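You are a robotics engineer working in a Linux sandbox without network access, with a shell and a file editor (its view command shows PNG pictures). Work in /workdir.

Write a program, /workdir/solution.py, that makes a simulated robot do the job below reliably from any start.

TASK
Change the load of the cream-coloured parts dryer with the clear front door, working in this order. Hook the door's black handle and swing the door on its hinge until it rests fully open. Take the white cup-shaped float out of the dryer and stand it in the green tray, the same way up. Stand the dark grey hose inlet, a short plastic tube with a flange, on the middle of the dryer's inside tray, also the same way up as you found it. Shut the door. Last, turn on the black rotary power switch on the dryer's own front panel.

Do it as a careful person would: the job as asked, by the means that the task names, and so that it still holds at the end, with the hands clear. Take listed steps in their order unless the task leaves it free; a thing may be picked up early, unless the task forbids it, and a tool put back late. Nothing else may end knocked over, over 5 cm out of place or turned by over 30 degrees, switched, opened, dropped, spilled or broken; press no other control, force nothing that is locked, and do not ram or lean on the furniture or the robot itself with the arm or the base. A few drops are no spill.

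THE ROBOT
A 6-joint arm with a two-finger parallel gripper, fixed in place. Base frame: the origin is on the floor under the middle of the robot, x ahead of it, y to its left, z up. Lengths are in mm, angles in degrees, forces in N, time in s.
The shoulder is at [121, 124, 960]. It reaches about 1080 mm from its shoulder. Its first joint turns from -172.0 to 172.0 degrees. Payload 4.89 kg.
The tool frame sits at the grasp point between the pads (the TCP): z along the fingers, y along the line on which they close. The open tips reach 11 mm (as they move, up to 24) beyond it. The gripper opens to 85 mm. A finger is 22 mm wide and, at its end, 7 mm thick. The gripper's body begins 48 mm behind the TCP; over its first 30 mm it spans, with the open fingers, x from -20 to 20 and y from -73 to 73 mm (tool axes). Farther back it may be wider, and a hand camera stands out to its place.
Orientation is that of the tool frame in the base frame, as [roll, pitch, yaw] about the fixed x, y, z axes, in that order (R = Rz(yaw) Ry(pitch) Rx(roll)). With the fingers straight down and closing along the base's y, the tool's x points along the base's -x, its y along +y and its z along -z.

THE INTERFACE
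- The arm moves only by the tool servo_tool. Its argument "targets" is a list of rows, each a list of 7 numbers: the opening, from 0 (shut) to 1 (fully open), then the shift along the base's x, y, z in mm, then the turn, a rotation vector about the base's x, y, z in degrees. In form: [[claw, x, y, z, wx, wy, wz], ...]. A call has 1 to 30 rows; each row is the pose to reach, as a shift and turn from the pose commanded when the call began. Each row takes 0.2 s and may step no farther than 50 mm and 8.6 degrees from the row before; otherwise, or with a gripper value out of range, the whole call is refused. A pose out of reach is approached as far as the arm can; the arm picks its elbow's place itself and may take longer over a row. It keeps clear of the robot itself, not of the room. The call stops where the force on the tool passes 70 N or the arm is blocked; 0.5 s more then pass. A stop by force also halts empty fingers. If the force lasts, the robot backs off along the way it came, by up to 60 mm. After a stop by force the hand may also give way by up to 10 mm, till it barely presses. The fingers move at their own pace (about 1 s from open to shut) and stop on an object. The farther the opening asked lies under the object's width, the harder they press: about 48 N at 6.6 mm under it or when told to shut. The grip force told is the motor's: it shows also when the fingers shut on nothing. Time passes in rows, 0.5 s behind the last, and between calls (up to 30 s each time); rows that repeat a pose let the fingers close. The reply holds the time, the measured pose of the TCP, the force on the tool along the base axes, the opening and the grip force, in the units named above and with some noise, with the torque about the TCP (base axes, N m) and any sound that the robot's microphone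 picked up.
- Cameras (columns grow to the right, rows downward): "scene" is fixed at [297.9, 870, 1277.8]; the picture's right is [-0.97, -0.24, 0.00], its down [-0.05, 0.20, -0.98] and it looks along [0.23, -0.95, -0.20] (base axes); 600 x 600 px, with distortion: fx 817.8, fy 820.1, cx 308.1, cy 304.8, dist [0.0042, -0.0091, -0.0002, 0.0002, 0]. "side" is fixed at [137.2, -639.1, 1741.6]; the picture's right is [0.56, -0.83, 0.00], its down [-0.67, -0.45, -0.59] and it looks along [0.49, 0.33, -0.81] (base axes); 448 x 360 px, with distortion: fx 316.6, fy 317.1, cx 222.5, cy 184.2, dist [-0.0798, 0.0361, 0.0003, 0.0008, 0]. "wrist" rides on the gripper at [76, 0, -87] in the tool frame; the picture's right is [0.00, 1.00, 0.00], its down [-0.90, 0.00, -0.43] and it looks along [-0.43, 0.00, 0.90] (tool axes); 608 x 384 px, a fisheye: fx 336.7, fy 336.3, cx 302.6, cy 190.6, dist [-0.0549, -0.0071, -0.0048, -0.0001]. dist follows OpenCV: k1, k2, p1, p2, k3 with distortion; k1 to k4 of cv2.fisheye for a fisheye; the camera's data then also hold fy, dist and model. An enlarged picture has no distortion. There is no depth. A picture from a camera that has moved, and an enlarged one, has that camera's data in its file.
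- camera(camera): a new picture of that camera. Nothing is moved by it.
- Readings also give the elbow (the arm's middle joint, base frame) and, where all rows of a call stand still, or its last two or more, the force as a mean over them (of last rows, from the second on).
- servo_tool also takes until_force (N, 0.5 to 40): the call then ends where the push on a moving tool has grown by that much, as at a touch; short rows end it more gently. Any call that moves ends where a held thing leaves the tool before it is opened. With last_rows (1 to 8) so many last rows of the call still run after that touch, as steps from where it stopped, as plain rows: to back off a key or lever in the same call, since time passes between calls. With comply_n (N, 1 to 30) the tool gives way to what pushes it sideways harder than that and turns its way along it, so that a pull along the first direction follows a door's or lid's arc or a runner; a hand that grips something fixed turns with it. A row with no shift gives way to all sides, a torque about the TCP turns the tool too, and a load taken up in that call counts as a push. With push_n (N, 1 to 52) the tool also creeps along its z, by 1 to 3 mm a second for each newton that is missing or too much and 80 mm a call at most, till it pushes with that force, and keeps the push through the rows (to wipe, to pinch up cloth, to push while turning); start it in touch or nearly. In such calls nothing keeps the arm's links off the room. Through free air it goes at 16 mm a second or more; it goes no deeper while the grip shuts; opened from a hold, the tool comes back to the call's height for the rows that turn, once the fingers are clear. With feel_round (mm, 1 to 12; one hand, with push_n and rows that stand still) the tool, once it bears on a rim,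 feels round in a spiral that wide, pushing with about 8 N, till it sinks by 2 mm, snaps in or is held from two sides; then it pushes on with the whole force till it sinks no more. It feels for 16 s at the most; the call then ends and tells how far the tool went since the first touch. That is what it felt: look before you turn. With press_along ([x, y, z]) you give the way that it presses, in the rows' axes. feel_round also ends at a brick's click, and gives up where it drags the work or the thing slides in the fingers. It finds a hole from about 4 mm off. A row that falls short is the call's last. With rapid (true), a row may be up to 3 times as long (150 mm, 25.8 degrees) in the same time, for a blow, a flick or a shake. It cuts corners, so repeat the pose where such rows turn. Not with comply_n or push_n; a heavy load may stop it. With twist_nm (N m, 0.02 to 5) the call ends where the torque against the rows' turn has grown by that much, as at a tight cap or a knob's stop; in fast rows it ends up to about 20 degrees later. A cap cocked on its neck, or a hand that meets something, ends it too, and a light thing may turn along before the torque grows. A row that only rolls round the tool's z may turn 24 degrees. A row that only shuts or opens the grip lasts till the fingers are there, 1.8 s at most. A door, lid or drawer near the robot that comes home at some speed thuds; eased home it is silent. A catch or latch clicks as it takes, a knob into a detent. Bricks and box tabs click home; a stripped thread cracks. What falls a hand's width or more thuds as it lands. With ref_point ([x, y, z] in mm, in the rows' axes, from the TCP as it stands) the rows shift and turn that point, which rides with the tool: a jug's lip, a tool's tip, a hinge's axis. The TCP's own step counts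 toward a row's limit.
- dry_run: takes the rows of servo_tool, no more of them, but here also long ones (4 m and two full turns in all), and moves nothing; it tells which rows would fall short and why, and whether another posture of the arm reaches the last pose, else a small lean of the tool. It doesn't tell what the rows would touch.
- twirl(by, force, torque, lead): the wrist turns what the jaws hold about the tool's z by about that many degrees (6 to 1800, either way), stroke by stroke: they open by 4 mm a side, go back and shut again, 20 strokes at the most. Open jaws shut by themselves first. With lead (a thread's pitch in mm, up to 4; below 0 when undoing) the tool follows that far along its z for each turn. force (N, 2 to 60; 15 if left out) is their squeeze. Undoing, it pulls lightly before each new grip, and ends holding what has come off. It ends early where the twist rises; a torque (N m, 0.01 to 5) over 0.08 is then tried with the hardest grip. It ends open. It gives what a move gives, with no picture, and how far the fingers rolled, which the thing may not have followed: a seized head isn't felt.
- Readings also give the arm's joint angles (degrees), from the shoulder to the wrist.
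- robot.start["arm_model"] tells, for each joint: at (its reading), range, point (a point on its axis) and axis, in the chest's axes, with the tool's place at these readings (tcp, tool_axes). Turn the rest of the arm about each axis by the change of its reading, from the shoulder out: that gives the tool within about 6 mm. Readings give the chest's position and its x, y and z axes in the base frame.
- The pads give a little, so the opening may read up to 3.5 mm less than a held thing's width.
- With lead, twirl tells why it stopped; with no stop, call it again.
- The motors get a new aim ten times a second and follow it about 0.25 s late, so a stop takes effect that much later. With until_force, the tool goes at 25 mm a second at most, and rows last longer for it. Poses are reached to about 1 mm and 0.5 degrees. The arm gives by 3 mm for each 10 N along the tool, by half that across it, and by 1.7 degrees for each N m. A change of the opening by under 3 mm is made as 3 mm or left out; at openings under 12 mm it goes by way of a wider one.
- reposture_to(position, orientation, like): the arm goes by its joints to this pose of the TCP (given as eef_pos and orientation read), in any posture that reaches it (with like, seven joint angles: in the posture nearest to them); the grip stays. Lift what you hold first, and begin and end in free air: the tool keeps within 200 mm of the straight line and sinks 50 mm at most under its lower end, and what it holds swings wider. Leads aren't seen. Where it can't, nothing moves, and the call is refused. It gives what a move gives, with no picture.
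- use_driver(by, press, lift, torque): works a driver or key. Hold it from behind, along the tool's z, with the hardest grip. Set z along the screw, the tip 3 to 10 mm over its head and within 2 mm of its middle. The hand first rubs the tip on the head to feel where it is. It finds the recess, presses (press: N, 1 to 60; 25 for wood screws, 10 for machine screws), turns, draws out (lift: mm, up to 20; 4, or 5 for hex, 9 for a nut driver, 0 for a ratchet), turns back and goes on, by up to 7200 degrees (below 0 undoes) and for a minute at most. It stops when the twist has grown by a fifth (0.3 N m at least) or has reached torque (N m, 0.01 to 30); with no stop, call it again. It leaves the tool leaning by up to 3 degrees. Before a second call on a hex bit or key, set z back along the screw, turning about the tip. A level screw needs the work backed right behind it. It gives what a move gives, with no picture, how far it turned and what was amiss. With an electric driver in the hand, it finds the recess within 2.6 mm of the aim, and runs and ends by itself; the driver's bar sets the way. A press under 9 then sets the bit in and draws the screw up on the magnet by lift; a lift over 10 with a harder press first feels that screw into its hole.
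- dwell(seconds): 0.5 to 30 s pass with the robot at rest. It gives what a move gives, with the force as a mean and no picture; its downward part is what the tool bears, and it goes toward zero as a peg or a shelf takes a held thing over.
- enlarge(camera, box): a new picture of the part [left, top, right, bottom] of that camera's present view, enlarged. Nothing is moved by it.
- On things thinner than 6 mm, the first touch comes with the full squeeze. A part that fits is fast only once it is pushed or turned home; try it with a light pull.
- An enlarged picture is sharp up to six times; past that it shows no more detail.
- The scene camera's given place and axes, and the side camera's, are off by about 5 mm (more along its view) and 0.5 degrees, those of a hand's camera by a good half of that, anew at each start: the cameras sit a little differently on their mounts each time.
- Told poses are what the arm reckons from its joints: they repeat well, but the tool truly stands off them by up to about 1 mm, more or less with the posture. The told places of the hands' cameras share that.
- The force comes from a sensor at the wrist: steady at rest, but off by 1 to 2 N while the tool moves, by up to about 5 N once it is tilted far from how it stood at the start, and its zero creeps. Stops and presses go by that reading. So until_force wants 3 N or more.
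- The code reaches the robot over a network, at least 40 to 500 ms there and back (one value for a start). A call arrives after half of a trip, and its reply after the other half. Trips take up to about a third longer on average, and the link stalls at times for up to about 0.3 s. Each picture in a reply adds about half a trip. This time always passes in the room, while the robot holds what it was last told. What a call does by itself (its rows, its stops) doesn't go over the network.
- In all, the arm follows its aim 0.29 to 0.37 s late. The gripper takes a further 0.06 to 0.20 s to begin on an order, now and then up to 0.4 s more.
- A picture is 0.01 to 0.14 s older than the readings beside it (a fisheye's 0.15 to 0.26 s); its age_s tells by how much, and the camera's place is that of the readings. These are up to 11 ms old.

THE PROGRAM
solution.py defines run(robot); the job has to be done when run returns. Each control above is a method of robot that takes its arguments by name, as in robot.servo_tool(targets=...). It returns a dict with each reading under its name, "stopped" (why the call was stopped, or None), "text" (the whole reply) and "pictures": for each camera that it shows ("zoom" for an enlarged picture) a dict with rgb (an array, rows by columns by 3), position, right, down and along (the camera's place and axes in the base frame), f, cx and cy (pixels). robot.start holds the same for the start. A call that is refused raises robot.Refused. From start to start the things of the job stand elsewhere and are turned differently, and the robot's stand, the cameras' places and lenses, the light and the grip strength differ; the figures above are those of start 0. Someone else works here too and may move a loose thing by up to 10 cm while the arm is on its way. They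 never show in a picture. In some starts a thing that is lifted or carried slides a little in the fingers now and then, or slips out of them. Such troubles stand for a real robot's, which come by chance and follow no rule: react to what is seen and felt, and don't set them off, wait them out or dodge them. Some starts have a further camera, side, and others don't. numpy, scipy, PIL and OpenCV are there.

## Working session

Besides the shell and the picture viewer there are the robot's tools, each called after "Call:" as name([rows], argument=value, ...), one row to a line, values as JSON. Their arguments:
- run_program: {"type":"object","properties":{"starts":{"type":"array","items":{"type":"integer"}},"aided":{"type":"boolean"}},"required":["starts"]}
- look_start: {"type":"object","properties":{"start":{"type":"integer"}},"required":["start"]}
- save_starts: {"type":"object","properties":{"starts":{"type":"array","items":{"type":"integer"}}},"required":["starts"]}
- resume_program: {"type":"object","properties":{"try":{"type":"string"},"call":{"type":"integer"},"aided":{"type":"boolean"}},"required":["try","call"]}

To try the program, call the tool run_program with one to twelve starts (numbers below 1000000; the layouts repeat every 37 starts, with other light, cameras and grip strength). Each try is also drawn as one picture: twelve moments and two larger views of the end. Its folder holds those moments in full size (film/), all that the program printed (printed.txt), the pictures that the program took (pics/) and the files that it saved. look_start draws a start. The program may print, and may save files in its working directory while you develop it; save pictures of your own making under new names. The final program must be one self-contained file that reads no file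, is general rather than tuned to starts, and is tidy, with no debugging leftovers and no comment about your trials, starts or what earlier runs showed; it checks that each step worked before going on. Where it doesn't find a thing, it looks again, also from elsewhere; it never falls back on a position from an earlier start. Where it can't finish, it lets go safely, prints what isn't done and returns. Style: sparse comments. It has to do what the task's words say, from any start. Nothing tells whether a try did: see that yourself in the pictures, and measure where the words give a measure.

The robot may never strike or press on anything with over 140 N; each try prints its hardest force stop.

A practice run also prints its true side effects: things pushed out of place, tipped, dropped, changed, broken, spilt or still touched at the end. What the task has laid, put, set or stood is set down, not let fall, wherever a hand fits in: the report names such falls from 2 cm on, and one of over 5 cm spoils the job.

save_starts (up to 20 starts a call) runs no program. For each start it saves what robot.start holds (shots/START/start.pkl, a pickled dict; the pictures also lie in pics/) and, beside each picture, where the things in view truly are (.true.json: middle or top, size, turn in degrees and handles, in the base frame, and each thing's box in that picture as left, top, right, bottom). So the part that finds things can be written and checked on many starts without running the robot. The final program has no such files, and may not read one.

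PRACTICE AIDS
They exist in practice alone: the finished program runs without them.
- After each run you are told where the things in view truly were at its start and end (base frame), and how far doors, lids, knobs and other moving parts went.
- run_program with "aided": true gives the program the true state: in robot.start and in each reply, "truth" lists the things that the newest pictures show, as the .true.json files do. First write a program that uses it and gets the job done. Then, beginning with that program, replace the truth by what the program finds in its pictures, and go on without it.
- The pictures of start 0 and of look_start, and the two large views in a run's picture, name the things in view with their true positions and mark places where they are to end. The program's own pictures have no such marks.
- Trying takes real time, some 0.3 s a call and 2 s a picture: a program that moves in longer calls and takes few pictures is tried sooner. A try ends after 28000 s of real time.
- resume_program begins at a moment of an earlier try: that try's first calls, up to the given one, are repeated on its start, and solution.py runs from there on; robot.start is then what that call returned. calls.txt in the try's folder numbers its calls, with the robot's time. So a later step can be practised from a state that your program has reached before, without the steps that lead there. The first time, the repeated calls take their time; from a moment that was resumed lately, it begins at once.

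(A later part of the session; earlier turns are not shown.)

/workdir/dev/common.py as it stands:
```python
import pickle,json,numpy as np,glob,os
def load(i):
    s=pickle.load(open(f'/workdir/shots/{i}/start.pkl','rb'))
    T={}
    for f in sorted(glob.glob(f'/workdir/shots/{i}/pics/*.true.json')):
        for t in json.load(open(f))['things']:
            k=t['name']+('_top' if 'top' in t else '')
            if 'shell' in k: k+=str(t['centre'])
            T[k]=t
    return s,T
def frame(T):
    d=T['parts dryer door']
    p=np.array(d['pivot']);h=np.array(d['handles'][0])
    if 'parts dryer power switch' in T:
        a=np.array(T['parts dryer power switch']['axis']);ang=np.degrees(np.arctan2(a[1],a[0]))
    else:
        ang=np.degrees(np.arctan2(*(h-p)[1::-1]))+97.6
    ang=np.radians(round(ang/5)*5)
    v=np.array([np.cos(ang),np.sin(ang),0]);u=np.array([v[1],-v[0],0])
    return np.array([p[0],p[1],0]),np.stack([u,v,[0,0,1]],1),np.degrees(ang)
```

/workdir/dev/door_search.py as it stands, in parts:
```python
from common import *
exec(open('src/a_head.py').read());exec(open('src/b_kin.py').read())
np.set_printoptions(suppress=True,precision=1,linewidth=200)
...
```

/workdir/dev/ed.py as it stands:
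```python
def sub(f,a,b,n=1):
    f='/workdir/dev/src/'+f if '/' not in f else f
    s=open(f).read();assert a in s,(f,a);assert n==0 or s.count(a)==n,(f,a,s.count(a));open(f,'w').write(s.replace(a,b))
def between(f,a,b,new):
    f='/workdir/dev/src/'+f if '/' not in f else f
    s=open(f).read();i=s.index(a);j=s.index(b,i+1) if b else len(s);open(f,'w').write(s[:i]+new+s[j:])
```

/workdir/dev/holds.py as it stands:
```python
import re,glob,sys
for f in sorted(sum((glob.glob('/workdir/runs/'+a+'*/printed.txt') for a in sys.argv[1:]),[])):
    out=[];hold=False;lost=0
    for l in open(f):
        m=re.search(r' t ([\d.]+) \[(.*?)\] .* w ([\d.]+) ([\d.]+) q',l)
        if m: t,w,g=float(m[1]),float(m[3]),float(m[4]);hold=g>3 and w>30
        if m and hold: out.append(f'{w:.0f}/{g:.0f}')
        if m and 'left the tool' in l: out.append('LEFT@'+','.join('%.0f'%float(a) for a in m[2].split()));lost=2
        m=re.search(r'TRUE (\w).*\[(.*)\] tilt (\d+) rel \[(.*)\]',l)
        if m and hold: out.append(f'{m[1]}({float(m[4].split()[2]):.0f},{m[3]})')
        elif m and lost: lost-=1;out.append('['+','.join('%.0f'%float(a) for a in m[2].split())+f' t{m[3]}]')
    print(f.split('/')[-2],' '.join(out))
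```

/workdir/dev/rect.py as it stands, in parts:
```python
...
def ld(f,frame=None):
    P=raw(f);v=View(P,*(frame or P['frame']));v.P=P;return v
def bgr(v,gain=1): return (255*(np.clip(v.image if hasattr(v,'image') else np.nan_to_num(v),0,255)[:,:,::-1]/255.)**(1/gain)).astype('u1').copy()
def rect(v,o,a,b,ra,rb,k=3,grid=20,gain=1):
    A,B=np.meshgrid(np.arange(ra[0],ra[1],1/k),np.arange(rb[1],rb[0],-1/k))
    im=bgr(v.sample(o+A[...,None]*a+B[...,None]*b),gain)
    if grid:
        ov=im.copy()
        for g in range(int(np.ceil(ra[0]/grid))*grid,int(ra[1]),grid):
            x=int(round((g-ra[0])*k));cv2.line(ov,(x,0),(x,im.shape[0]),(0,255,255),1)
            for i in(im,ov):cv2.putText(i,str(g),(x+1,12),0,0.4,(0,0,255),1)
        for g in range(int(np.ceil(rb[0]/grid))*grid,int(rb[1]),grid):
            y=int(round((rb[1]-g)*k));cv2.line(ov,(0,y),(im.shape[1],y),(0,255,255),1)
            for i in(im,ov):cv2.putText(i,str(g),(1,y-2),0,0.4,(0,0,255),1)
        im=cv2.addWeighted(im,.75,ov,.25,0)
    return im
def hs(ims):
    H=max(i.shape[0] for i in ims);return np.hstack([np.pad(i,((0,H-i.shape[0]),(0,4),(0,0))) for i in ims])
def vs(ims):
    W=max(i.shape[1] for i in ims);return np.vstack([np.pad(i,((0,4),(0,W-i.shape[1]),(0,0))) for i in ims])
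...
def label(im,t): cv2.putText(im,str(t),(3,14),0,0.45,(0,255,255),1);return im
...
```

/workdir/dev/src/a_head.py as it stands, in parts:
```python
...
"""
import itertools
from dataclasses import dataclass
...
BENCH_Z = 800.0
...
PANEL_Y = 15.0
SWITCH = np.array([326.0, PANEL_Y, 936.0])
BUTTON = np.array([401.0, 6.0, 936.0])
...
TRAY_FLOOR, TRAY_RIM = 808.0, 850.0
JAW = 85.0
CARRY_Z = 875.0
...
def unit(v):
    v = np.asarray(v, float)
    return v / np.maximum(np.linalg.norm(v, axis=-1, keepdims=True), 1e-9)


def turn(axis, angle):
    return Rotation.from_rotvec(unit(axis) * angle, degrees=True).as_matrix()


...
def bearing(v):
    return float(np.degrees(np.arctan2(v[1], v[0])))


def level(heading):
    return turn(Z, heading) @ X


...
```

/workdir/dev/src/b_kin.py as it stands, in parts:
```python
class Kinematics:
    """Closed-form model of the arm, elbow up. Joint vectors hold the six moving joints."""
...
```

Call:
resume_program(try="008_start6", call=40, aided=true)

```text
start 6: the program ran to its end; ended at 166 s after 38 calls; force stops 0; side effects: none; picture: runs/013_start6/film.png
truly, at the start (base frame, mm): parts dryer door middle [789.0, -371.0, 968.0], turned to 0.0 degrees (shut 0.0, open 110.0); unwelded float middle [833.0, -429.0, 888.0], turned -106.0 degrees; washing bench good tray top [382.0, -484.0, 808.0], turned 176.0 degrees; hose inlet middle [311.0, -692.0, 821.0], turned 170.0 degrees; parts dryer tray top [863.0, -438.0, 862.0], turned -135.0 degrees; parts dryer power switch middle [658.0, -496.0, 936.0], turned to 0.0 degrees (shut 0.0, open 90.0); wet washed fan shell middle [527.0, -261.0, 809.0], turned -133.0 degrees; washing bench good tray middle [382.0, -484.0, 825.0], turned 176.0 degrees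; wet washed fan shell middle [601.0, -187.0, 809.0], turned -133.0 degrees; parts dryer start button middle [608.0, -553.0, 936.0], slid to -0.0 (shut 0.0, open 4.0)
truly, at the end (base frame, mm): parts dryer door middle [820.0, -136.0, 968.0], turned to 110.0 degrees (shut 0.0, open 110.0); unwelded float middle [382.0, -484.0, 834.0], turned -141.0 degrees; washing bench good tray top [382.0, -484.0, 808.0], turned 176.0 degrees; hose inlet middle [865.0, -440.0, 883.0], turned 169.0 degrees; parts dryer tray top [863.0, -438.0, 862.0], turned -135.0 degrees; parts dryer power switch middle [658.0, -496.0, 936.0], turned to 0.0 degrees (shut 0.0, open 90.0); wet washed fan shell middle [601.0, -187.0, 809.0], turned -133.0 degrees; ultrasonic bath start button middle [975.0, -185.0, 864.0], slid to -0.0 (shut 0.0, open 4.0); wet washed fan shell middle [527.0, -261.0, 809.0], turned -133.0 degrees; parts dryer start button middle [608.0, -553.0, 936.0], slid to -0.0 (shut 0.0, open 4.0); parts dryer fan middle [979.0, -555.0, 970.0], turned to 0.0 degrees (shut 0.0, open 360.0); ultrasonic bath power switch middle [1025.0, -128.0, 864.0], turned to -0.0 degrees (shut 0.0, open 90.0); washing bench left drawer middle [939.0, -62.0, 672.0], slid to 0.0 (shut 0.0, open 360.0); washing bench good tray middle [382.0, -484.0, 825.0], turned 176.0 degrees; oily fan shell middle [908.0, 74.0, 809.0], turned -133.0 degrees
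truly, parts that move: parts dryer door turns from 0 (shut) to 110 (open) degrees: 0 at the start, 0 to 110 on the way, 110 at the end; parts dryer power switch turns from 0 (shut) to 90 (open) degrees: 0 at the start, 0 to 0 on the way, 0 at the end; parts dryer start button slides from 0 (shut) to 4 (open) mm: -0 at the start, -0 to -0 on the way, -0 at the end; parts dryer fan turns from 0 (shut) to 360 (open) degrees: 0 at the start, 0 to 0 on the way, 0 at the end; ultrasonic bath start button slides from 0 (shut) to 4 (open) mm: -0 at the start, -0 to -0 on the way, -0 at the end; ultrasonic bath power switch turns from 0 (shut) to 90 (open) degrees: -0 at the start, -0 to -0 on the way, -0 at the end; washing bench left drawer slides from 0 (shut) to 360 (open) mm: 0 at the start, 0 to 0 on the way, 0 at the end; washing bench right drawer slides from 0 (shut) to 360 (open) mm: 0 at the start, 0 to 0 on the way, 0 at the end
```

Call:
resume_program(try="008_start7", call=38, aided=true)

```text
start 7: the program ran to its end; ended at 140 s after 25 calls; force stops 0; side effects: none; picture: runs/014_start7/film.png
truly, at the start (base frame, mm): parts dryer door middle [548.0, 470.0, 968.0], turned to 0.0 degrees (shut 0.0, open 110.0); unwelded float middle [623.0, 576.0, 888.0], turned 118.0 degrees; washing bench good tray top [760.0, 57.0, 808.0], turned -53.0 degrees; hose inlet middle [786.0, -177.0, 821.0], turned 152.0 degrees; parts dryer tray top [615.0, 544.0, 862.0], turned -45.0 degrees; parts dryer power switch middle [673.0, 339.0, 936.0], turned to 0.0 degrees (shut 0.0, open 90.0); parts dryer start button middle [730.0, 289.0, 936.0], slid to -0.0 (shut 0.0, open 4.0); wet washed fan shell middle [553.0, 140.0, 809.0], turned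 -43.0 degrees; wet washed fan shell middle [479.0, 214.0, 809.0], turned -43.0 degrees; washing bench good tray middle [760.0, 57.0, 825.0], turned -53.0 degrees
truly, at the end (base frame, mm): parts dryer door middle [313.0, 502.0, 967.0], turned to 110.0 degrees (shut 0.0, open 110.0); unwelded float middle [761.0, 58.0, 834.0], turned 108.0 degrees; washing bench good tray top [760.0, 57.0, 808.0], turned -53.0 degrees; hose inlet middle [616.0, 545.0, 883.0], turned -148.0 degrees; parts dryer tray top [615.0, 544.0, 862.0], turned -45.0 degrees; parts dryer power switch middle [673.0, 339.0, 936.0], turned to 0.0 degrees (shut 0.0, open 90.0); wet washed fan shell middle [479.0, 214.0, 809.0], turned -43.0 degrees; parts dryer start button middle [730.0, 289.0, 936.0], slid to -0.0 (shut 0.0, open 4.0); ultrasonic bath start button middle [362.0, 657.0, 864.0], slid to -0.0 (shut 0.0, open 4.0); wet washed fan shell middle [553.0, 140.0, 809.0], turned -43.0 degrees; parts dryer fan middle [732.0, 661.0, 970.0], turned to 0.0 degrees (shut 0.0, open 360.0); ultrasonic bath power switch middle [305.0, 707.0, 864.0], turned to -0.0 degrees (shut 0.0, open 90.0); washing bench left drawer middle [238.0, 620.0, 672.0], slid to 0.0 (shut 0.0, open 360.0)
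truly, parts that move: parts dryer door turns from 0 (shut) to 110 (open) degrees: 0 at the start, 0 to 110 on the way, 110 at the end; parts dryer power switch turns from 0 (shut) to 90 (open) degrees: 0 at the start, 0 to 0 on the way, 0 at the end; parts dryer start button slides from 0 (shut) to 4 (open) mm: -0 at the start, -0 to -0 on the way, -0 at the end; parts dryer fan turns from 0 (shut) to 360 (open) degrees: 0 at the start, 0 to 0 on the way, 0 at the end; ultrasonic bath start button slides from 0 (shut) to 4 (open) mm: -0 at the start, -0 to -0 on the way, -0 at the end; ultrasonic bath power switch turns from 0 (shut) to 90 (open) degrees: -0 at the start, -0 to -0 on the way, -0 at the end; washing bench left drawer slides from 0 (shut) to 360 (open) mm: 0 at the start, 0 to 0 on the way, 0 at the end; washing bench right drawer slides from 0 (shut) to 360 (open) mm: 0 at the start, 0 to 0 on the way, 0 at the end
```

```bash
cd /workdir/dev; python holds.py 011 012 013 014
```

```text
011_start3 57/45 LEFT@493,-123,906 [499,-123,800 t0] [499,-123,800 t0] 56/43 LEFT@493,-123,906 [507,-125,800 t0] [507,-125,800 t0] 57/44 57/44 h(-33,0) 54/35 h(-38,0) 54/35 h(-38,0) 54/36 54/35
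012_start32 58/41 LEFT@863,-283,906 [863,-288,800 t0] [863,-288,800 t0] 59/41 58/41 h(-33,1) 58/41 58/41 h(-33,1) 58/42 h(-34,1) 58/41 58/40
013_start6 58/44 58/44 h(-32,0) 58/43 h(-32,0) LEFT@182,-9,907 [214,-28,800 t0] [214,-28,800 t0] 58/43 LEFT@213,-47,906 [204,-20,800 t0] [204,-20,800 t0] 58/44 57/44 h(-36,1) 57/44 h(-36,1) 54/43 h(-39,0) 54/43 54/43
014_start7 57/36 57/36 h(-32,0) LEFT@178,-88,907 [220,-97,800 t0] [220,-97,800 t0] 58/37 57/36 h(-32,0) 57/36 h(-33,0) 57/37 h(-33,0) 57/37 57/37
```

```bash
cd /workdir/dev; cat > t.py <<'E'
from rect import *
R='/workdir/runs/006_start1/'
a=ld(R+'p005_wristz.pkl');b=ld(R+'p002_wrist.pkl');c=ld(R+'p004_wrist.pkl');d=ld(R+'p007_wrist.pkl')
im1=rect(a,15*Y,X,Z,(250,460),(880,1100),k=3.5,grid=20)
cv2.imwrite('v.jpg',hs([im1,vs([bgr(b),bgr(c)])]))
print(a.image.shape,a.focal)
E
python t.py
```

```text
(608, 608, 3) [624.5 624.5]
```

View /workdir/dev/v.jpg

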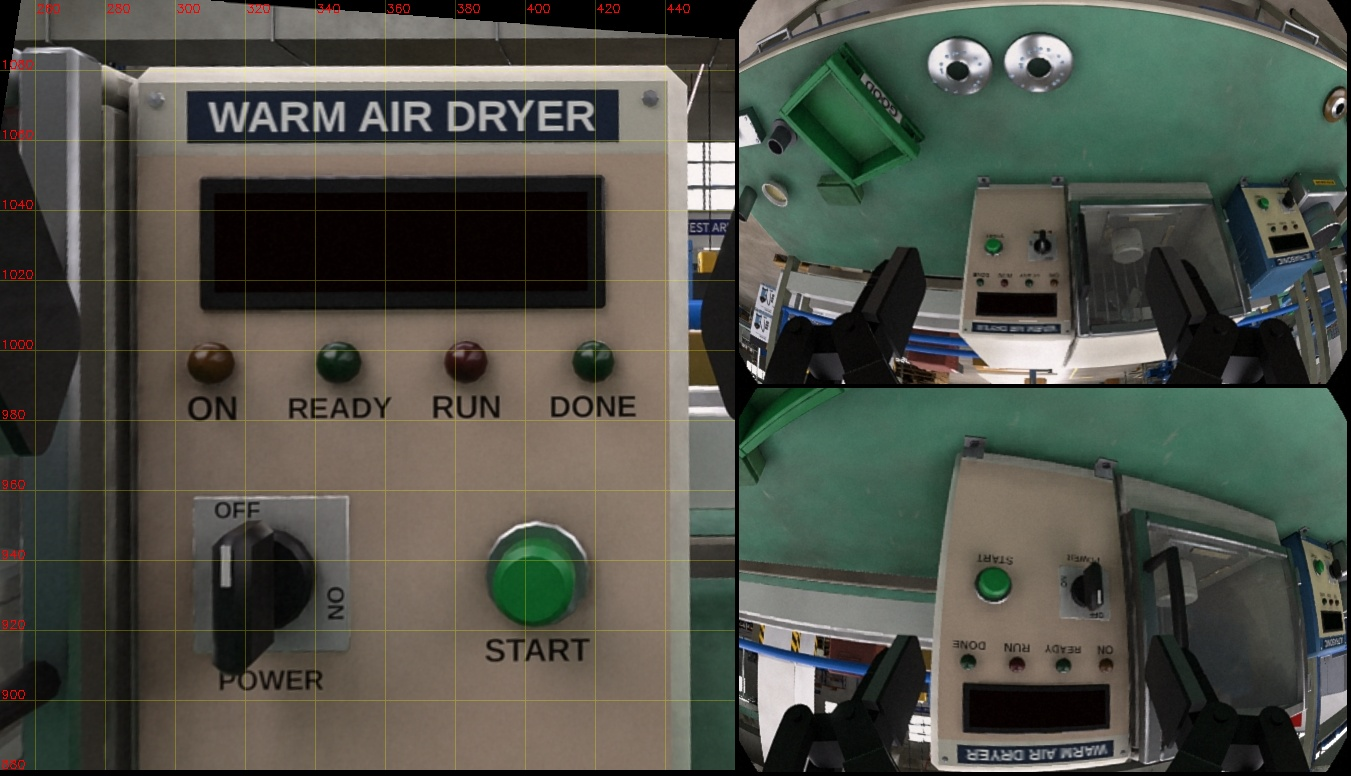

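```bash
cd /workdir/dev; cat > src/d_view.py <<'E'
# ---------------------------------------------------------------- vision

class View:
    """A picture in logarithmic colours, with its camera's place in a work frame."""

    def __init__(self, picture, origin=np.zeros(3), axes=np.eye(3)):
        self.image = np.log(np.asarray(picture["rgb"], np.float32) + 16)
        self.grey = self.image.mean(2)
        self.green = self.image[..., 1] - (self.image[..., 0] + self.image[..., 2]) / 2
        self.position = (picture["position"] - origin) @ axes
        self.axes = axes.T @ np.stack([picture["right"], picture["down"], picture["along"]], 1)
        self.focal = np.array([picture["f"], picture.get("fy", picture["f"])])
        self.middle = np.array([picture["cx"], picture["cy"]])
        self.fisheye = picture.get("model") == "fisheye"
        self.dist = np.array(picture.get("dist", np.zeros(5)), float)

    def remounted(self, error):
        """The view with its camera shifted and turned by error (six numbers, in its own axes)."""
        view = copy.copy(self)
        view.position = self.position + self.axes @ error[:3]
        view.axes = self.axes @ turn(error[3:], np.linalg.norm(error[3:]))
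        return view

    def project(self, points):
        local = (np.asarray(points, float) - self.position) @ self.axes
        flat = local[..., :2] / np.maximum(local[..., 2:], 1e-3)
        r, k = np.maximum(np.hypot(flat[..., :1], flat[..., 1:]), 1e-9), self.dist
        if self.fisheye:
            t = np.arctan(r)
            flat = flat * t * np.polyval([*k[::-1], 1], t * t) / r
        else:
            flat = flat * np.polyval([k[4], k[1], k[0], 1], np.minimum(r * r, 1.5))
        return np.where(r < 1.75, flat * self.focal + self.middle, -1e3)

    def rays(self, pixels):
        flat = ((np.asarray(pixels, float) - self.middle) / self.focal).reshape(-1, 1, 2)
        undistort = cv2.fisheye.undistortPoints if self.fisheye else cv2.undistortPoints
        flat = undistort(flat, np.eye(3), self.dist)[:, 0]
        return unit(np.c_[flat, np.ones(len(flat))]) @ self.axes.T

    def sample(self, points, image):
        return lookup(image, self.project(points))

    def across(self, points, tangents):
        """The pixels of edge points, and unit steps to the right of the edges as they run in the picture."""
        pixels = self.project(points)
        return pixels, unit(self.project(points + 0.5 * tangents) - pixels)[..., ::-1] * (-1, 1)


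def lookup(image, pixels):
    """The picture's values at the pixels; NaN outside it."""
    flat = pixels.reshape(-1, 2).astype(np.float32)
    rows = np.pad(flat, ((0, -len(flat) % 1024), (0, 0))).reshape(-1, 1024, 2)
    values = cv2.remap(image, rows, None, cv2.INTER_LINEAR, borderValue=(np.nan,) * 4)
    return values.reshape((-1,) + image.shape[2:])[:len(flat)].reshape(pixels.shape[:-1] + image.shape[2:])


def blur(image, sigma):
    return cv2.GaussianBlur(image, (0, 0), sigma)


def peaks(score, count, spacing):
    """The indices of the highest local maxima."""
    found = np.argwhere((score == ndimage.maximum_filter(score, spacing)) & (score > score.min()))
    return found[np.argsort(-score[tuple(found.T)])[:count]]


def nearest_edges(image, pixels, normals, reach):
    """The steepest fall of brightness along each normal, as its pixel and whether it is a clear one."""
    steps = np.arange(-reach - 1, reach + 1.1, 0.5)
    profiles = lookup(image, pixels[:, None] + steps[:, None] * normals[:, None])
    fall = np.nan_to_num(profiles[:, :-2] - profiles[:, 2:])
    best = fall[:, 1:-1].argmax(1) + 1
    before, peak, after = (fall[np.arange(len(fall)), best + k] for k in (-1, 0, 1))
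    offset = steps[best + 1] + np.clip(0.25 * (after - before) / np.maximum(2 * peak - before - after, 1e-6), -0.5, 0.5)
    clear = (peak > 0.04) & (peak >= np.maximum(before, after)) & np.isfinite(profiles).all(1)
    return pixels + offset[:, None] * normals, clear


def polyline(corners, step):
    """Points along straight edges, and their tangents."""
    corners = np.asarray(corners, float)
    edges = [(a + (b - a) * (k + 0.5) / n, unit(b - a)) for a, b in zip(corners, corners[1:])
             for n in [max(int(np.linalg.norm(b - a) / step), 1)] for k in range(n)]
    return np.array(edges)


def placed(points, x, y, yaw):
    return points @ turn(Z, yaw).T + (x, y, 0)


E
cat > src/e_dryer.py <<'E'
NAME_PLATE = (304, 1059.5, 428, 1074.5)
DISPLAY = (308, 1012, 424, 1050)
LAMPS = [(u, 997.0) for u in np.linspace(311.5, 420.5, 4)]


def panel_pattern():
    """Points on the control panel and a blurred sketch of their colours."""
    u, z = np.meshgrid(np.arange(291, 444, 2.0), np.arange(880, 1080, 2.0))
    sketch = np.full(u.shape + (3,), (160, 142, 125), np.float32)
    for (u0, z0, u1, z1), colour in ((NAME_PLATE, (70, 76, 92)), (DISPLAY, 12), ((304, 914, 348, 958), 135)):
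        sketch[(u > u0) & (u < u1) & (z > z0) & (z < z1)] = colour
    discs = [(SWITCH[::2], 15, 25), (BUTTON[::2], 13, (15, 125, 50))]
    discs += [(lamp, 6.5, colour) for lamp, colour in zip(LAMPS, ((70, 45, 20), (20, 55, 28)) * 2)]
    for (u0, z0), radius, colour in discs:
        sketch[np.hypot(u - u0, z - z0) < radius] = colour
    proud = np.minimum(np.hypot(u - SWITCH[0], z - SWITCH[2]), np.hypot(u - BUTTON[0], z - BUTTON[2])) < 24
    points = np.stack([u, np.where(proud, BUTTON[1], PANEL_Y), z], -1)
    return points[::3, ::3].reshape(-1, 3), blur(np.log(sketch + 16), 2)[::3, ::3].reshape(-1, 3)


def spot_dryer(view, robot_foot):
    """The best match for the control panel, tried at every green dot, as (likeness, (x, y, yaw))."""
    def likeness(places):
        seen = view.sample(np.array([placed(points, *place) for place in places]), image)
        shown = np.isfinite(seen[..., :1])
        count = np.maximum(shown.sum(1, keepdims=True), 1)
        a, b = np.nan_to_num(seen), pattern * shown
        a, b = (((c - c.sum(1, keepdims=True) / count) * shown).reshape(len(seen), -1) for c in (a, b))
        return (unit(a) * unit(b)).sum(1) * np.sqrt(count.ravel() / len(points))

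    def around(button, yaw):
        return (*(button - turn(Z, yaw) @ BUTTON)[:2], yaw)

    (points, pattern), image = panel_pattern(), blur(view.image, 1.0)
    dots = np.max([blur(view.green, s) - blur(view.green, 2 * s) for s in (1.5, 3, 6, 12)], 0)
    places = []
    for ray in view.rays(peaks(dots, 60, 9)[:, ::-1]):
        button = view.position + ray * (BUTTON[2] - view.position[2]) / min(ray[2], -1e-3)
        if 250 < np.linalg.norm(button - robot_foot) < 1400:
            places += [(button, yaw) for yaw in range(0, 360, 6)
                       if ray @ level(yaw + 90) > 0.15 and unit(button - robot_foot) @ level(yaw + 90) > 0.5]
    if not places:
        return 0.0, None
    found = []
    for index in np.argsort(-likeness([around(*place) for place in places]))[:4]:
        button, yaw = places[index]
        for step in (6, 3, 3, 1.5):
            near = [(button + step * np.array([i, j, 0]), yaw + step * k)
                    for i, j, k in itertools.product((-1, 0, 1), repeat=3)]
            scores = likeness([around(*place) for place in near])
            button, yaw = near[scores.argmax()]
        found.append((scores.max(), around(button, yaw)))
    return max(found)


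def dryer_edges():
    """Edge points of the dryer's front with their tangents; the darker side lies to the right."""
    def frame(u0, z0, u1, z1, v):
        return polyline([(u0, v, z1), (u1, v, z1), (u1, v, z0), (u0, v, z0), (u0, v, z1)], 4)

    angles = np.linspace(0, 2 * np.pi, 13)
    lamps = [polyline(np.c_[u + 6.5 * np.sin(angles), np.full(13, PANEL_Y - 1.5), z + 6.5 * np.cos(angles)], 4)
             for u, z in LAMPS]
    return np.concatenate([frame(*NAME_PLATE, PANEL_Y), frame(*DISPLAY, PANEL_Y - 1), *lamps])


def fit_dryer(views, place):
    """Refines the dryer's place, and with it the wrist camera's seat, on the edges in wrist views.

    Gives both, and for each view the share of the panel's edges that were met.
    """
    def misses(values, matches):
        return [((view.remounted(values[3:]).project(placed(points, *values[:3])) - pixels) * normals).sum(1)
                for view, points, pixels, normals in matches]

    def residuals(values):
        miss = np.concatenate(misses(values, matches))
        return np.r_[0.5 * np.sign(miss) * np.sqrt(np.log1p((4 * miss / reach) ** 2)), values[3:] / SEAT_PLAY]

    panel, plinth = dryer_edges(), polyline([(10, PANEL_Y, BENCH_Z), (436, PANEL_Y, BENCH_Z)], 6)
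    layers = [(view, blur(view.grey, 0.8), panel) for view in views]
    layers += [(view, blur(-3 * view.green, 1.2), plinth) for view in views]
    values = np.r_[place, np.zeros(6)]
    for reach in (10, 6, 3, 2):
        matches = []
        for view, image, edges in layers:
            pixels, normals = view.remounted(values[3:]).across(placed(edges[:, 0], *values[:3]),
                                                                placed(edges[:, 1], 0, 0, values[2]))
            pixels, clear = nearest_edges(image, pixels, normals, reach)
            matches.append((view, edges[clear, 0], pixels[clear], normals[clear]))
        values = optimize.least_squares(residuals, values, max_nfev=30).x
    met = [(np.abs(miss) < 1.5).sum() / len(panel) for miss in misses(values, matches)[:len(views)]]
    return values[:3], values[3:], met


E
python - <<'E'
from ed import *
sub('a_head.py','import itertools','import copy\nimport itertools')
sub('a_head.py','JAW = 85.0','SEAT_PLAY = np.array([3.0, 3.0, 4.0, 0.3, 0.3, 0.3])\nJAW = 85.0')
sub('/workdir/dev/rect.py',"np.clip(v.image if hasattr(v,'image') else np.nan_to_num(v),0,255)","np.clip(np.exp(v.image if hasattr(v,'image') else np.nan_to_num(v))-15.9,0,255)")
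sub('/workdir/dev/rect.py',"B[...,None]*b),gain)","B[...,None]*b,v.image),gain)")
E
cat > t_coarse.py <<'E'
from rect import *
import common,time
for i in range(37):
    s,T=common.load(i);o,A,ang=common.frame(T);foot=Kinematics(s).foot;out=[];t=time.time()
    for k in ('scene','side','wrist'):
        if k not in s['pictures']: continue
        sc,p=spot_dryer(View(s['pictures'][k]),foot)
        if p is None: out.append(k[:2]+' none');continue
        e=(placed(BUTTON,*p)-o)@A-BUTTON
        out.append('%s %.2f %4.0f %4.0f %3.0f'%(k[:2],sc,e[0],e[1],(p[2]-ang+90+180)%360-180))
    print(i,' | '.join(out))
print(time.time()-t)
E
python t_coarse.py
```

```text
0 sc 0.72  -14   -7   0 | si 0.80   -2   -6  -2 | wr 0.56 -229  -93  75
1 sc 0.68 -576  -33   3 | si 0.82   -4   -1  -2 | wr 0.57 -325  -88  72
2 sc 0.77    9    8   4 | si 0.82   -9   -4   2 | wr 0.54  271   23 -74
3 sc 0.85   -4    5   3 | si 0.85   -7    5   0 | wr 0.61 -386 -290  36
4 sc 0.84   38   27   2 | si 0.70    5   -9  -2 | wr 0.56  277 -244  -2
5 sc 0.77  -39  -38   6 | si 0.85  -12   -4  -2 | wr 0.55 -469 -304  15
6 sc 0.85  -10  -25   3 | si 0.87    1   -6   0 | wr 0.56  -79 -179 -63
7 sc 0.88   -1   -6  -2 | si 0.93  -11  -10  -2 | wr 0.61    3    0  15
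8 sc 0.82  -34  -25   6 | si 0.80   -6   -1   2 | wr 0.56    2   -6   3
9 sc 0.72   15    4   2 | si 0.92    0    3  -2 | wr 0.64    2   -4  -2
10 sc 0.82   -5    4   3 | si 0.70 -582  -35   3 | wr 0.82   -4   -4  -4
11 sc 0.84   17   33   2 | si 0.74    7   -2   3 | wr 0.72   -2   -1   3
12 sc 0.85  -16   -3   4 | si 0.88   -4  -10   0 | wr 0.59  106 -126 -34
13 sc 0.83   -0   -5   3 | si 0.46  441 -271 -50 | wr 0.87    1   -9   2
14 sc 0.81   -9  -24   3 | si 0.82   -1  -16   0 | wr 0.55  547    3  30
15 sc 0.74  -43  -41   6 | si 0.70 -594  -49   4 | wr 0.83   -1   -3   2
16 sc 0.81  -45  -42   4 | si 0.85   -5    8  -2 | wr 0.52 -226 -103 -58
17 sc 0.84   -2    5   2 | si 0.80    1    7   3 | wr 0.59   -7   -1 -30
18 sc 0.86   -7   -3   3 | si 0.60   -8   -4   3 | wr 0.57 -105 -307  38
19 sc 0.85   20   13   2 | si 0.84    6    0   2 | wr 0.53  -42 -334  39
20 sc 0.83   20   29   0 | si 0.89    0   -4  -2 | wr 0.55 -343 -130  69
21 sc 0.86  -11  -21   4 | si 0.66 -569  -27   2 | wr 0.55   20 -126 -10
22 sc 0.72    5  -13   2 | si 0.86   -1   13   3 | wr 0.53 -566 -327   2
23 sc 0.87  -10   -1  -2 | si 0.73 -570  -39   4 | wr 0.57  327  108 -75
24 sc 0.83  -35  -46   6 | si 0.88    8    0   3 | wr 0.53  570  -90  30
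25 sc 0.85  -35   -5   0 | si 0.77   -5   -4  -2 | wr 0.53  279 -249 -74
26 sc 0.83    7   13   3 | si 0.84   -2   -9  -2 | wr 0.82    2    0   4
27 sc 0.89  -17   25  -2 | si 0.85    1   20   4 | wr 0.60 -467 -112 -20
28 sc 0.82   -9  -11   3 | si 0.86   -1    1   2 | wr 0.71    9  -11  -4
29 sc 0.85  -11  -14   4 | si 0.84   -3    3   2 | wr 0.78    2   -4  -2
30 sc 0.84  -16  -11   4 | si 0.70   14    2   2 | wr 0.82   -7   -7   4
31 sc 0.84   10  -97  32 | si 0.41  -66 -163 -42 | wr 0.50 -161  -82 -46
32 sc 0.93   -2   -2  -3 | si 0.65    7   -6  -2 | wr 0.61 -705 -114  90
33 sc 0.81  -25  -31   6 | si 0.86  -17    1   0 | wr 0.47 -208  -70 -52
34 sc 0.73  -22    6  -4 | si 0.83   -6   -1   2 | wr 0.86    3    1  -2
35 sc 0.81   -1   27   3 | si 0.79   -1   -1   2 | wr 0.77   -5   -2  -3
36 sc 0.85  -15    9   0 | si 0.80   -5   -1   4 | wr 0.55 -327  -93  60
0.8495023250579834
```

```bash
cd /workdir/dev; python - <<'E'
from ed import *
sub('e_dryer.py','np.arange(880, 1080, 2.0)','np.arange(826, 1080, 2.0)')
sub('e_dryer.py','''    return points[::3, ::3].reshape(-1, 3), blur(np.log(sketch + 16), 2)[::3, ::3].reshape(-1, 3)
''','''    roof = np.mgrid[30:440:40, 50:260:50, 1082:1083].reshape(3, -1).T
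    colours = np.r_[blur(np.log(sketch + 16), 2)[::3, ::3].reshape(-1, 3), np.log([(205, 195, 170)] * len(roof))]
    return np.r_[points[::3, ::3].reshape(-1, 3), roof], colours
''')
sub('e_dryer.py','''    (points, pattern), image = panel_pattern(), blur(view.image, 1.0)
''','''    vivid = np.float32(2.5 * np.eye(3) - 0.5)
    points, pattern = panel_pattern()
    pattern, image = pattern @ vivid, blur(view.image, 1.0) @ vivid
''')
E
python t_coarse.py
```

```text
0 sc 0.72  -13   -6   0 | si 0.77    0   -6  -2 | wr 0.50 -230  -95  76
1 sc 0.60   -5    9   2 | si 0.80   -4   -1  -2 | wr 0.52 -325  -88  74
2 sc 0.77   11   10   3 | si 0.77   -7   -3   3 | wr 0.52  271   23 -74
3 sc 0.84   -3    6   3 | si 0.79   -5    6   2 | wr 0.56 -386 -290  36
4 sc 0.84   38   27   2 | si 0.68    5   -9   0 | wr 0.48   30 -102 -33
5 sc 0.77  -39  -38   6 | si 0.82  -12   -4  -2 | wr 0.53 -469 -304  15
6 sc 0.85   -9  -24   4 | si 0.83    1   -6   0 | wr 0.48   20 -137  58
7 sc 0.87   -1   -6  -3 | si 0.88  -11  -10  -2 | wr 0.63   -3   -1   4
8 sc 0.81  -34  -25   6 | si 0.75   -6    0   3 | wr 0.62    2   -3   4
9 sc 0.66   17    4   2 | si 0.90   -1    4  -2 | wr 0.66    2   -2  -2
10 sc 0.81   -4    5   3 | si 0.58 -582  -35   3 | wr 0.78   -2   -2  -2
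11 sc 0.83   17   33   2 | si 0.73    7   -2   3 | wr 0.67   -5   -3   0
12 sc 0.84  -15   -1   4 | si 0.83   -4   -9   2 | wr 0.52  104 -123 -34
13 sc 0.82   -0   -5   3 | si 0.45  441 -271 -50 | wr 0.82    1   -9   2
14 sc 0.80   -8  -22   3 | si 0.76   -1  -14   2 | wr 0.51  547    3  30
15 sc 0.68  -35  -32   6 | si 0.56 -590  -48   4 | wr 0.80   -1   -1   4
16 sc 0.80  -46  -41   6 | si 0.84   -5    8  -2 | wr 0.45 -359 -173  52
17 sc 0.84   -2    5   3 | si 0.75    1    7   3 | wr 0.59   -7    1 -30
18 sc 0.85   -6   -2   3 | si 0.56   -8   -4   3 | wr 0.52    3   -7  -3
19 sc 0.81   24   17   2 | si 0.77    7    2   2 | wr 0.51  -41 -329  42
20 sc 0.83   21   31   0 | si 0.87    0   -4  -2 | wr 0.52 -339 -109  80
21 sc 0.85   -9  -19   4 | si 0.53 -566  -27   2 | wr 0.54   45 -137 -34
22 sc 0.66    5  -13   2 | si 0.84    5   21   3 | wr 0.47 -567 -326   2
23 sc 0.85  -10   -1  -2 | si 0.66  -13    8   3 | wr 0.55  327  110 -75
24 sc 0.82  -35  -45   6 | si 0.85    9    2   4 | wr 0.51  570  -90  30
25 sc 0.84  -42   -2   0 | si 0.75   -5   -4  -2 | wr 0.37  289  -39 -80
26 sc 0.83    8   14   3 | si 0.82    1   -9  -2 | wr 0.79    3   -1   3
27 sc 0.87  -17   27   0 | si 0.81    2   21   4 | wr 0.51 -467 -112 -20
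28 sc 0.82   -7   -9   4 | si 0.83   -1    1   3 | wr 0.69    9   -8  -3
29 sc 0.84  -11  -14   4 | si 0.82   -1    4   3 | wr 0.77    2   -4  -2
30 sc 0.72  -11   -4   3 | si 0.62   14    2   2 | wr 0.75   -7   -5   4
31 sc 0.78   10  -93  30 | si 0.40  -73 -156 -38 | wr 0.38 -166  -79 -40
32 sc 0.89   -2   -1  -2 | si 0.62    8   -6   0 | wr 0.52 -705 -114  88
33 sc 0.80  -25  -31   6 | si 0.82  -17    1  -2 | wr 0.40 -551 -336  28
34 sc 0.73  -19   11   0 | si 0.81   -7    0   3 | wr 0.84    4    3   0
35 sc 0.82   -0   28   3 | si 0.74    1    0   3 | wr 0.76   -5   -2  -3
36 sc 0.83  -11    8   0 | si 0.78   -4    0   3 | wr 0.50 -327  -91  60
0.9729518890380859
```

```bash
cd /workdir/dev; cat > t_fine.py <<'E'
from rect import *
import time
np.set_printoptions(precision=2)
for R in sorted(glob.glob('/workdir/runs/006*')):
    vs_=[ld(R+f'/p00{n}_wrist.pkl') for n in (2,4,7)]
    t=time.time()
    sc,p=spot_dryer(vs_[0],np.array([200,-700,960]))
    print(R[-11:],round(sc,2),np.array(p))
    for n in (1,2,3):
        p,seat,met=fit_dryer(vs_[:n],p)
        print('   ',p,placed(SWITCH,*p)[:2]-SWITCH[:2],seat,np.array(met))
    print(time.time()-t)
ims=[]
E=np.r_[dryer_edges()[:,0],polyline([(10, PANEL_Y, BENCH_Z), (436, PANEL_Y, BENCH_Z)], 6)[:,0]]
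for v in vs_[1:]:
    v=v.remounted(seat);im=cv2.resize(bgr(v),None,fx=2,fy=2);ims.append(dots(im,v,placed(E,*p),k=2))
cv2.imwrite('v.jpg',vs(ims))
E
python t_fine.py
```

```text
/006_start1 0.85 [  2.19  -4.52 360.  ]
    [  0.52  -1.67 361.11] [0.17 4.67] [ 0.    1.86 -2.74  0.01 -0.02 -0.02] [0.98]
    [  2.65  -8.32 360.53] [ 2.5  -5.33] [-0.36 -1.43 -9.01  0.29 -0.16  0.31] [0.98 0.95]
    [ -2.5    0.92 360.05] [-2.51  1.22] [ 1.07 -0.85 -0.8  -0.21  0.23  0.25] [0.98 0.95 0.77]
0.8457975387573242
/006_start2 0.82 [ -1.87  -9.34 360.  ]
    [ -3.07   6.17 360.35] [-3.17  8.18] [ 0.02  3.66 -5.38 -0.05 -0.06 -0.08] [1.]
    [  0.17  -5.93 360.01] [ 0.17 -5.88] [ -0.64  -0.43 -13.33   0.39  -0.36   0.06] [1.   0.94]
    [ -0.94   4.71 359.53] [-0.83  2.04] [-3.66 -0.06 -4.28 -0.22  0.05 -0.07] [1.   0.94 0.74]
0.854961633682251
006_start26 0.82 [  2.91 -14.91 360.  ]
    [  1.78   1.97 360.14] [1.74 2.79] [-0.    3.42 -4.97 -0.18  0.03  0.04] [1.]
    [  1.63  -5.44 359.87] [ 1.66 -6.15] [ -0.03   0.29 -10.8    0.06   0.09   0.2 ] [1.   0.95]
    [ -2.14   4.31 359.47] [-2.02  1.29] [-0.19  0.95 -2.34 -0.47  0.48  0.09] [1.   0.95 0.73]
0.7832837104797363
/006_start3 0.82 [  1.4  -29.89   3.  ]
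    [-0.46  7.83  0.36] [-0.56  9.85] [ 0.    2.56 -3.74 -0.34 -0.06 -0.07] [0.79]
    [ 1.63 -4.72  0.35] [ 1.54 -2.75] [ -2.15  -0.02 -10.65   0.15  -0.17  -0.09] [0.77 0.88]
    [-1.49  1.67  0.24] [-1.56  3.06] [-1.87  0.62 -4.75 -0.18  0.16 -0.07] [0.73 0.88 0.66]
0.8071045875549316
```

View /workdir/dev/v.jpg

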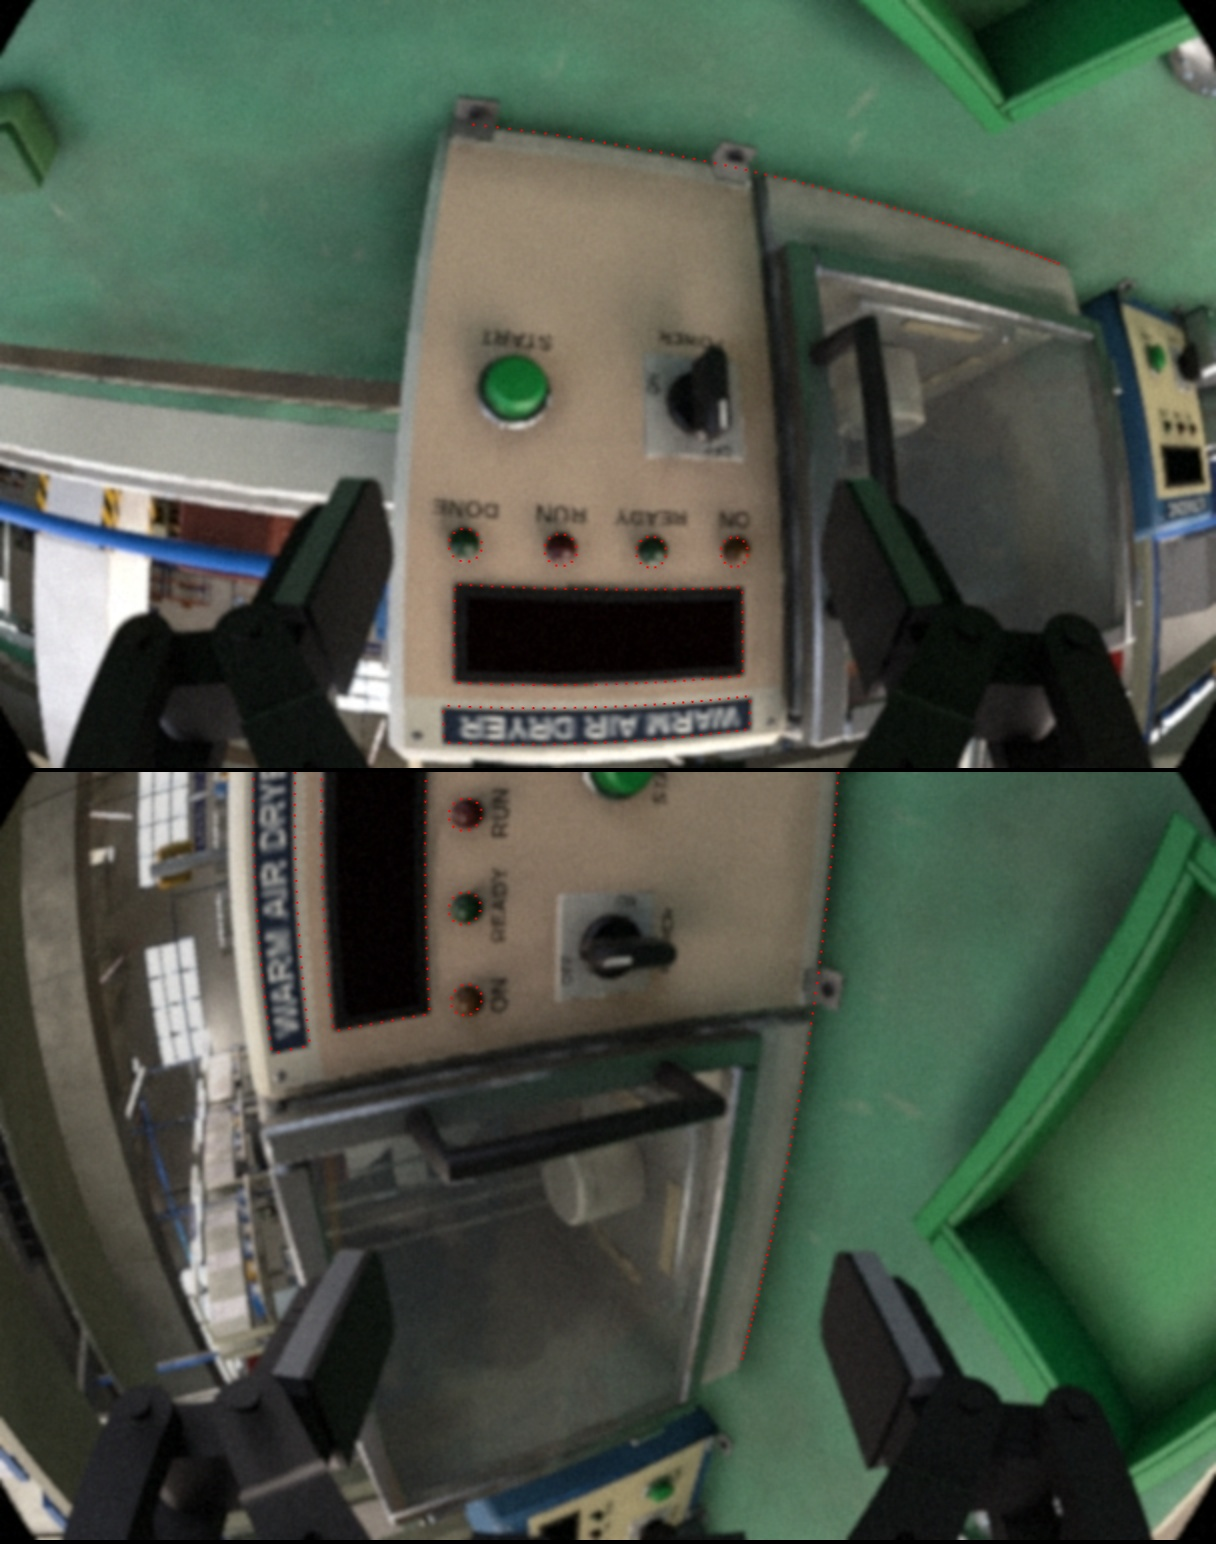

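```bash
cd /workdir/dev; cat >> rect.py <<'E'
def true(v,name,top=False):
    o,A=v.P['frame']
    for t in v.P['truth'] or []:
        if name in t['name'] and ('top' in t)==top:
            t=dict(t);t['c']=(np.array(t['top' if top else 'centre'])-o)@A;t['a']=t.get('yaw',0)-bearing(A[:,0]);return t
def crop(v,c,r=50,size=300,pts=None,gain=1):
    p=v.project(c);h=int(v.focal[0]*r/np.linalg.norm(c-v.position));k=size/(2*h)
    x,y=int(p[0])-h,int(p[1])-h
    im=cv2.warpAffine(bgr(v,gain),np.array([[k,0,-k*x],[0,k,-k*y]]),(size,size),flags=cv2.INTER_CUBIC)
    for col,P in zip(((0,0,255),(255,0,0),(0,255,255)),pts or []):
        for q in v.project(np.reshape(P,(-1,3))): cv2.circle(im,tuple(int(a) for a in (q-(x,y))*k),1,col,-1)
    return im
E
cat > t.py <<'E'
from rect import *
ims=[]
for R in ('008_start4','008_start9','008_start13','005_start32'):
    row=[]
    for f in sorted(glob.glob(f'/workdir/runs/{R}/p*wrist*.pkl')):
        v=ld(f);t=true(v,'float')
        if t and 'box' in t and np.linalg.norm(t['c']-v.position)<330 and int(f.split('/p')[-1][:3])>14: row.append(label(crop(v,t['c'],55,230),f[-14:-4]))
    ims.append(hs(row[:6]))
cv2.imwrite('v.jpg',vs(ims))
E
python t.py
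```

```text
Traceback (most recent call last):
  File "/workdir/dev/t.py", line 8, in <module>
    ims.append(hs(row[:6]))
               ~~^^^^^^^^^
  File "/workdir/dev/rect.py", line 25, in hs
    H=max(i.shape[0] for i in ims);return np.hstack([np.pad(i,((0,H-i.shape[0]),(0,4),(0,0))) for i in ims])
ValueError: max() iterable argument is empty
```

View /workdir/dev/v.jpg

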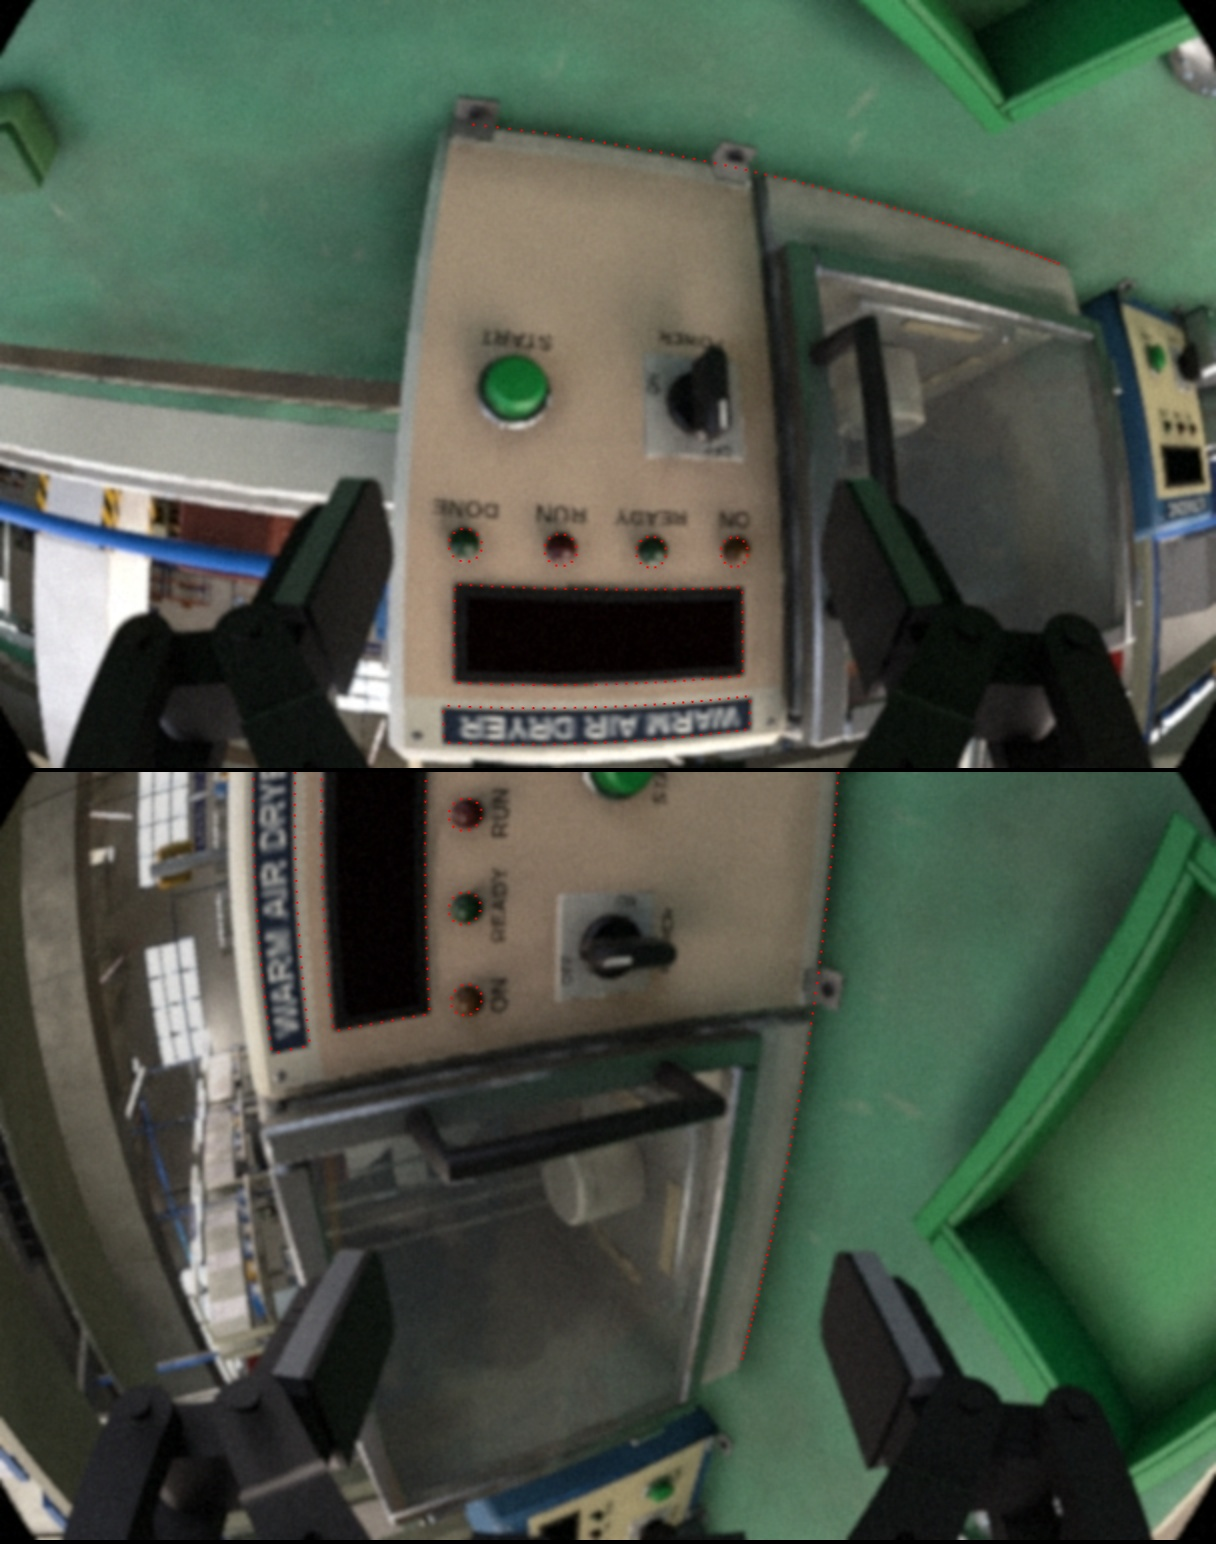

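```bash
cd /workdir/dev; sed -i "s/'005_start32'/'008_start6'/" t.py; python t.py
```

```text
Traceback (most recent call last):
  File "/workdir/dev/t.py", line 8, in <module>
    ims.append(hs(row[:6]))
               ~~^^^^^^^^^
  File "/workdir/dev/rect.py", line 25, in hs
    H=max(i.shape[0] for i in ims);return np.hstack([np.pad(i,((0,H-i.shape[0]),(0,4),(0,0))) for i in ims])
ValueError: max() iterable argument is empty
```

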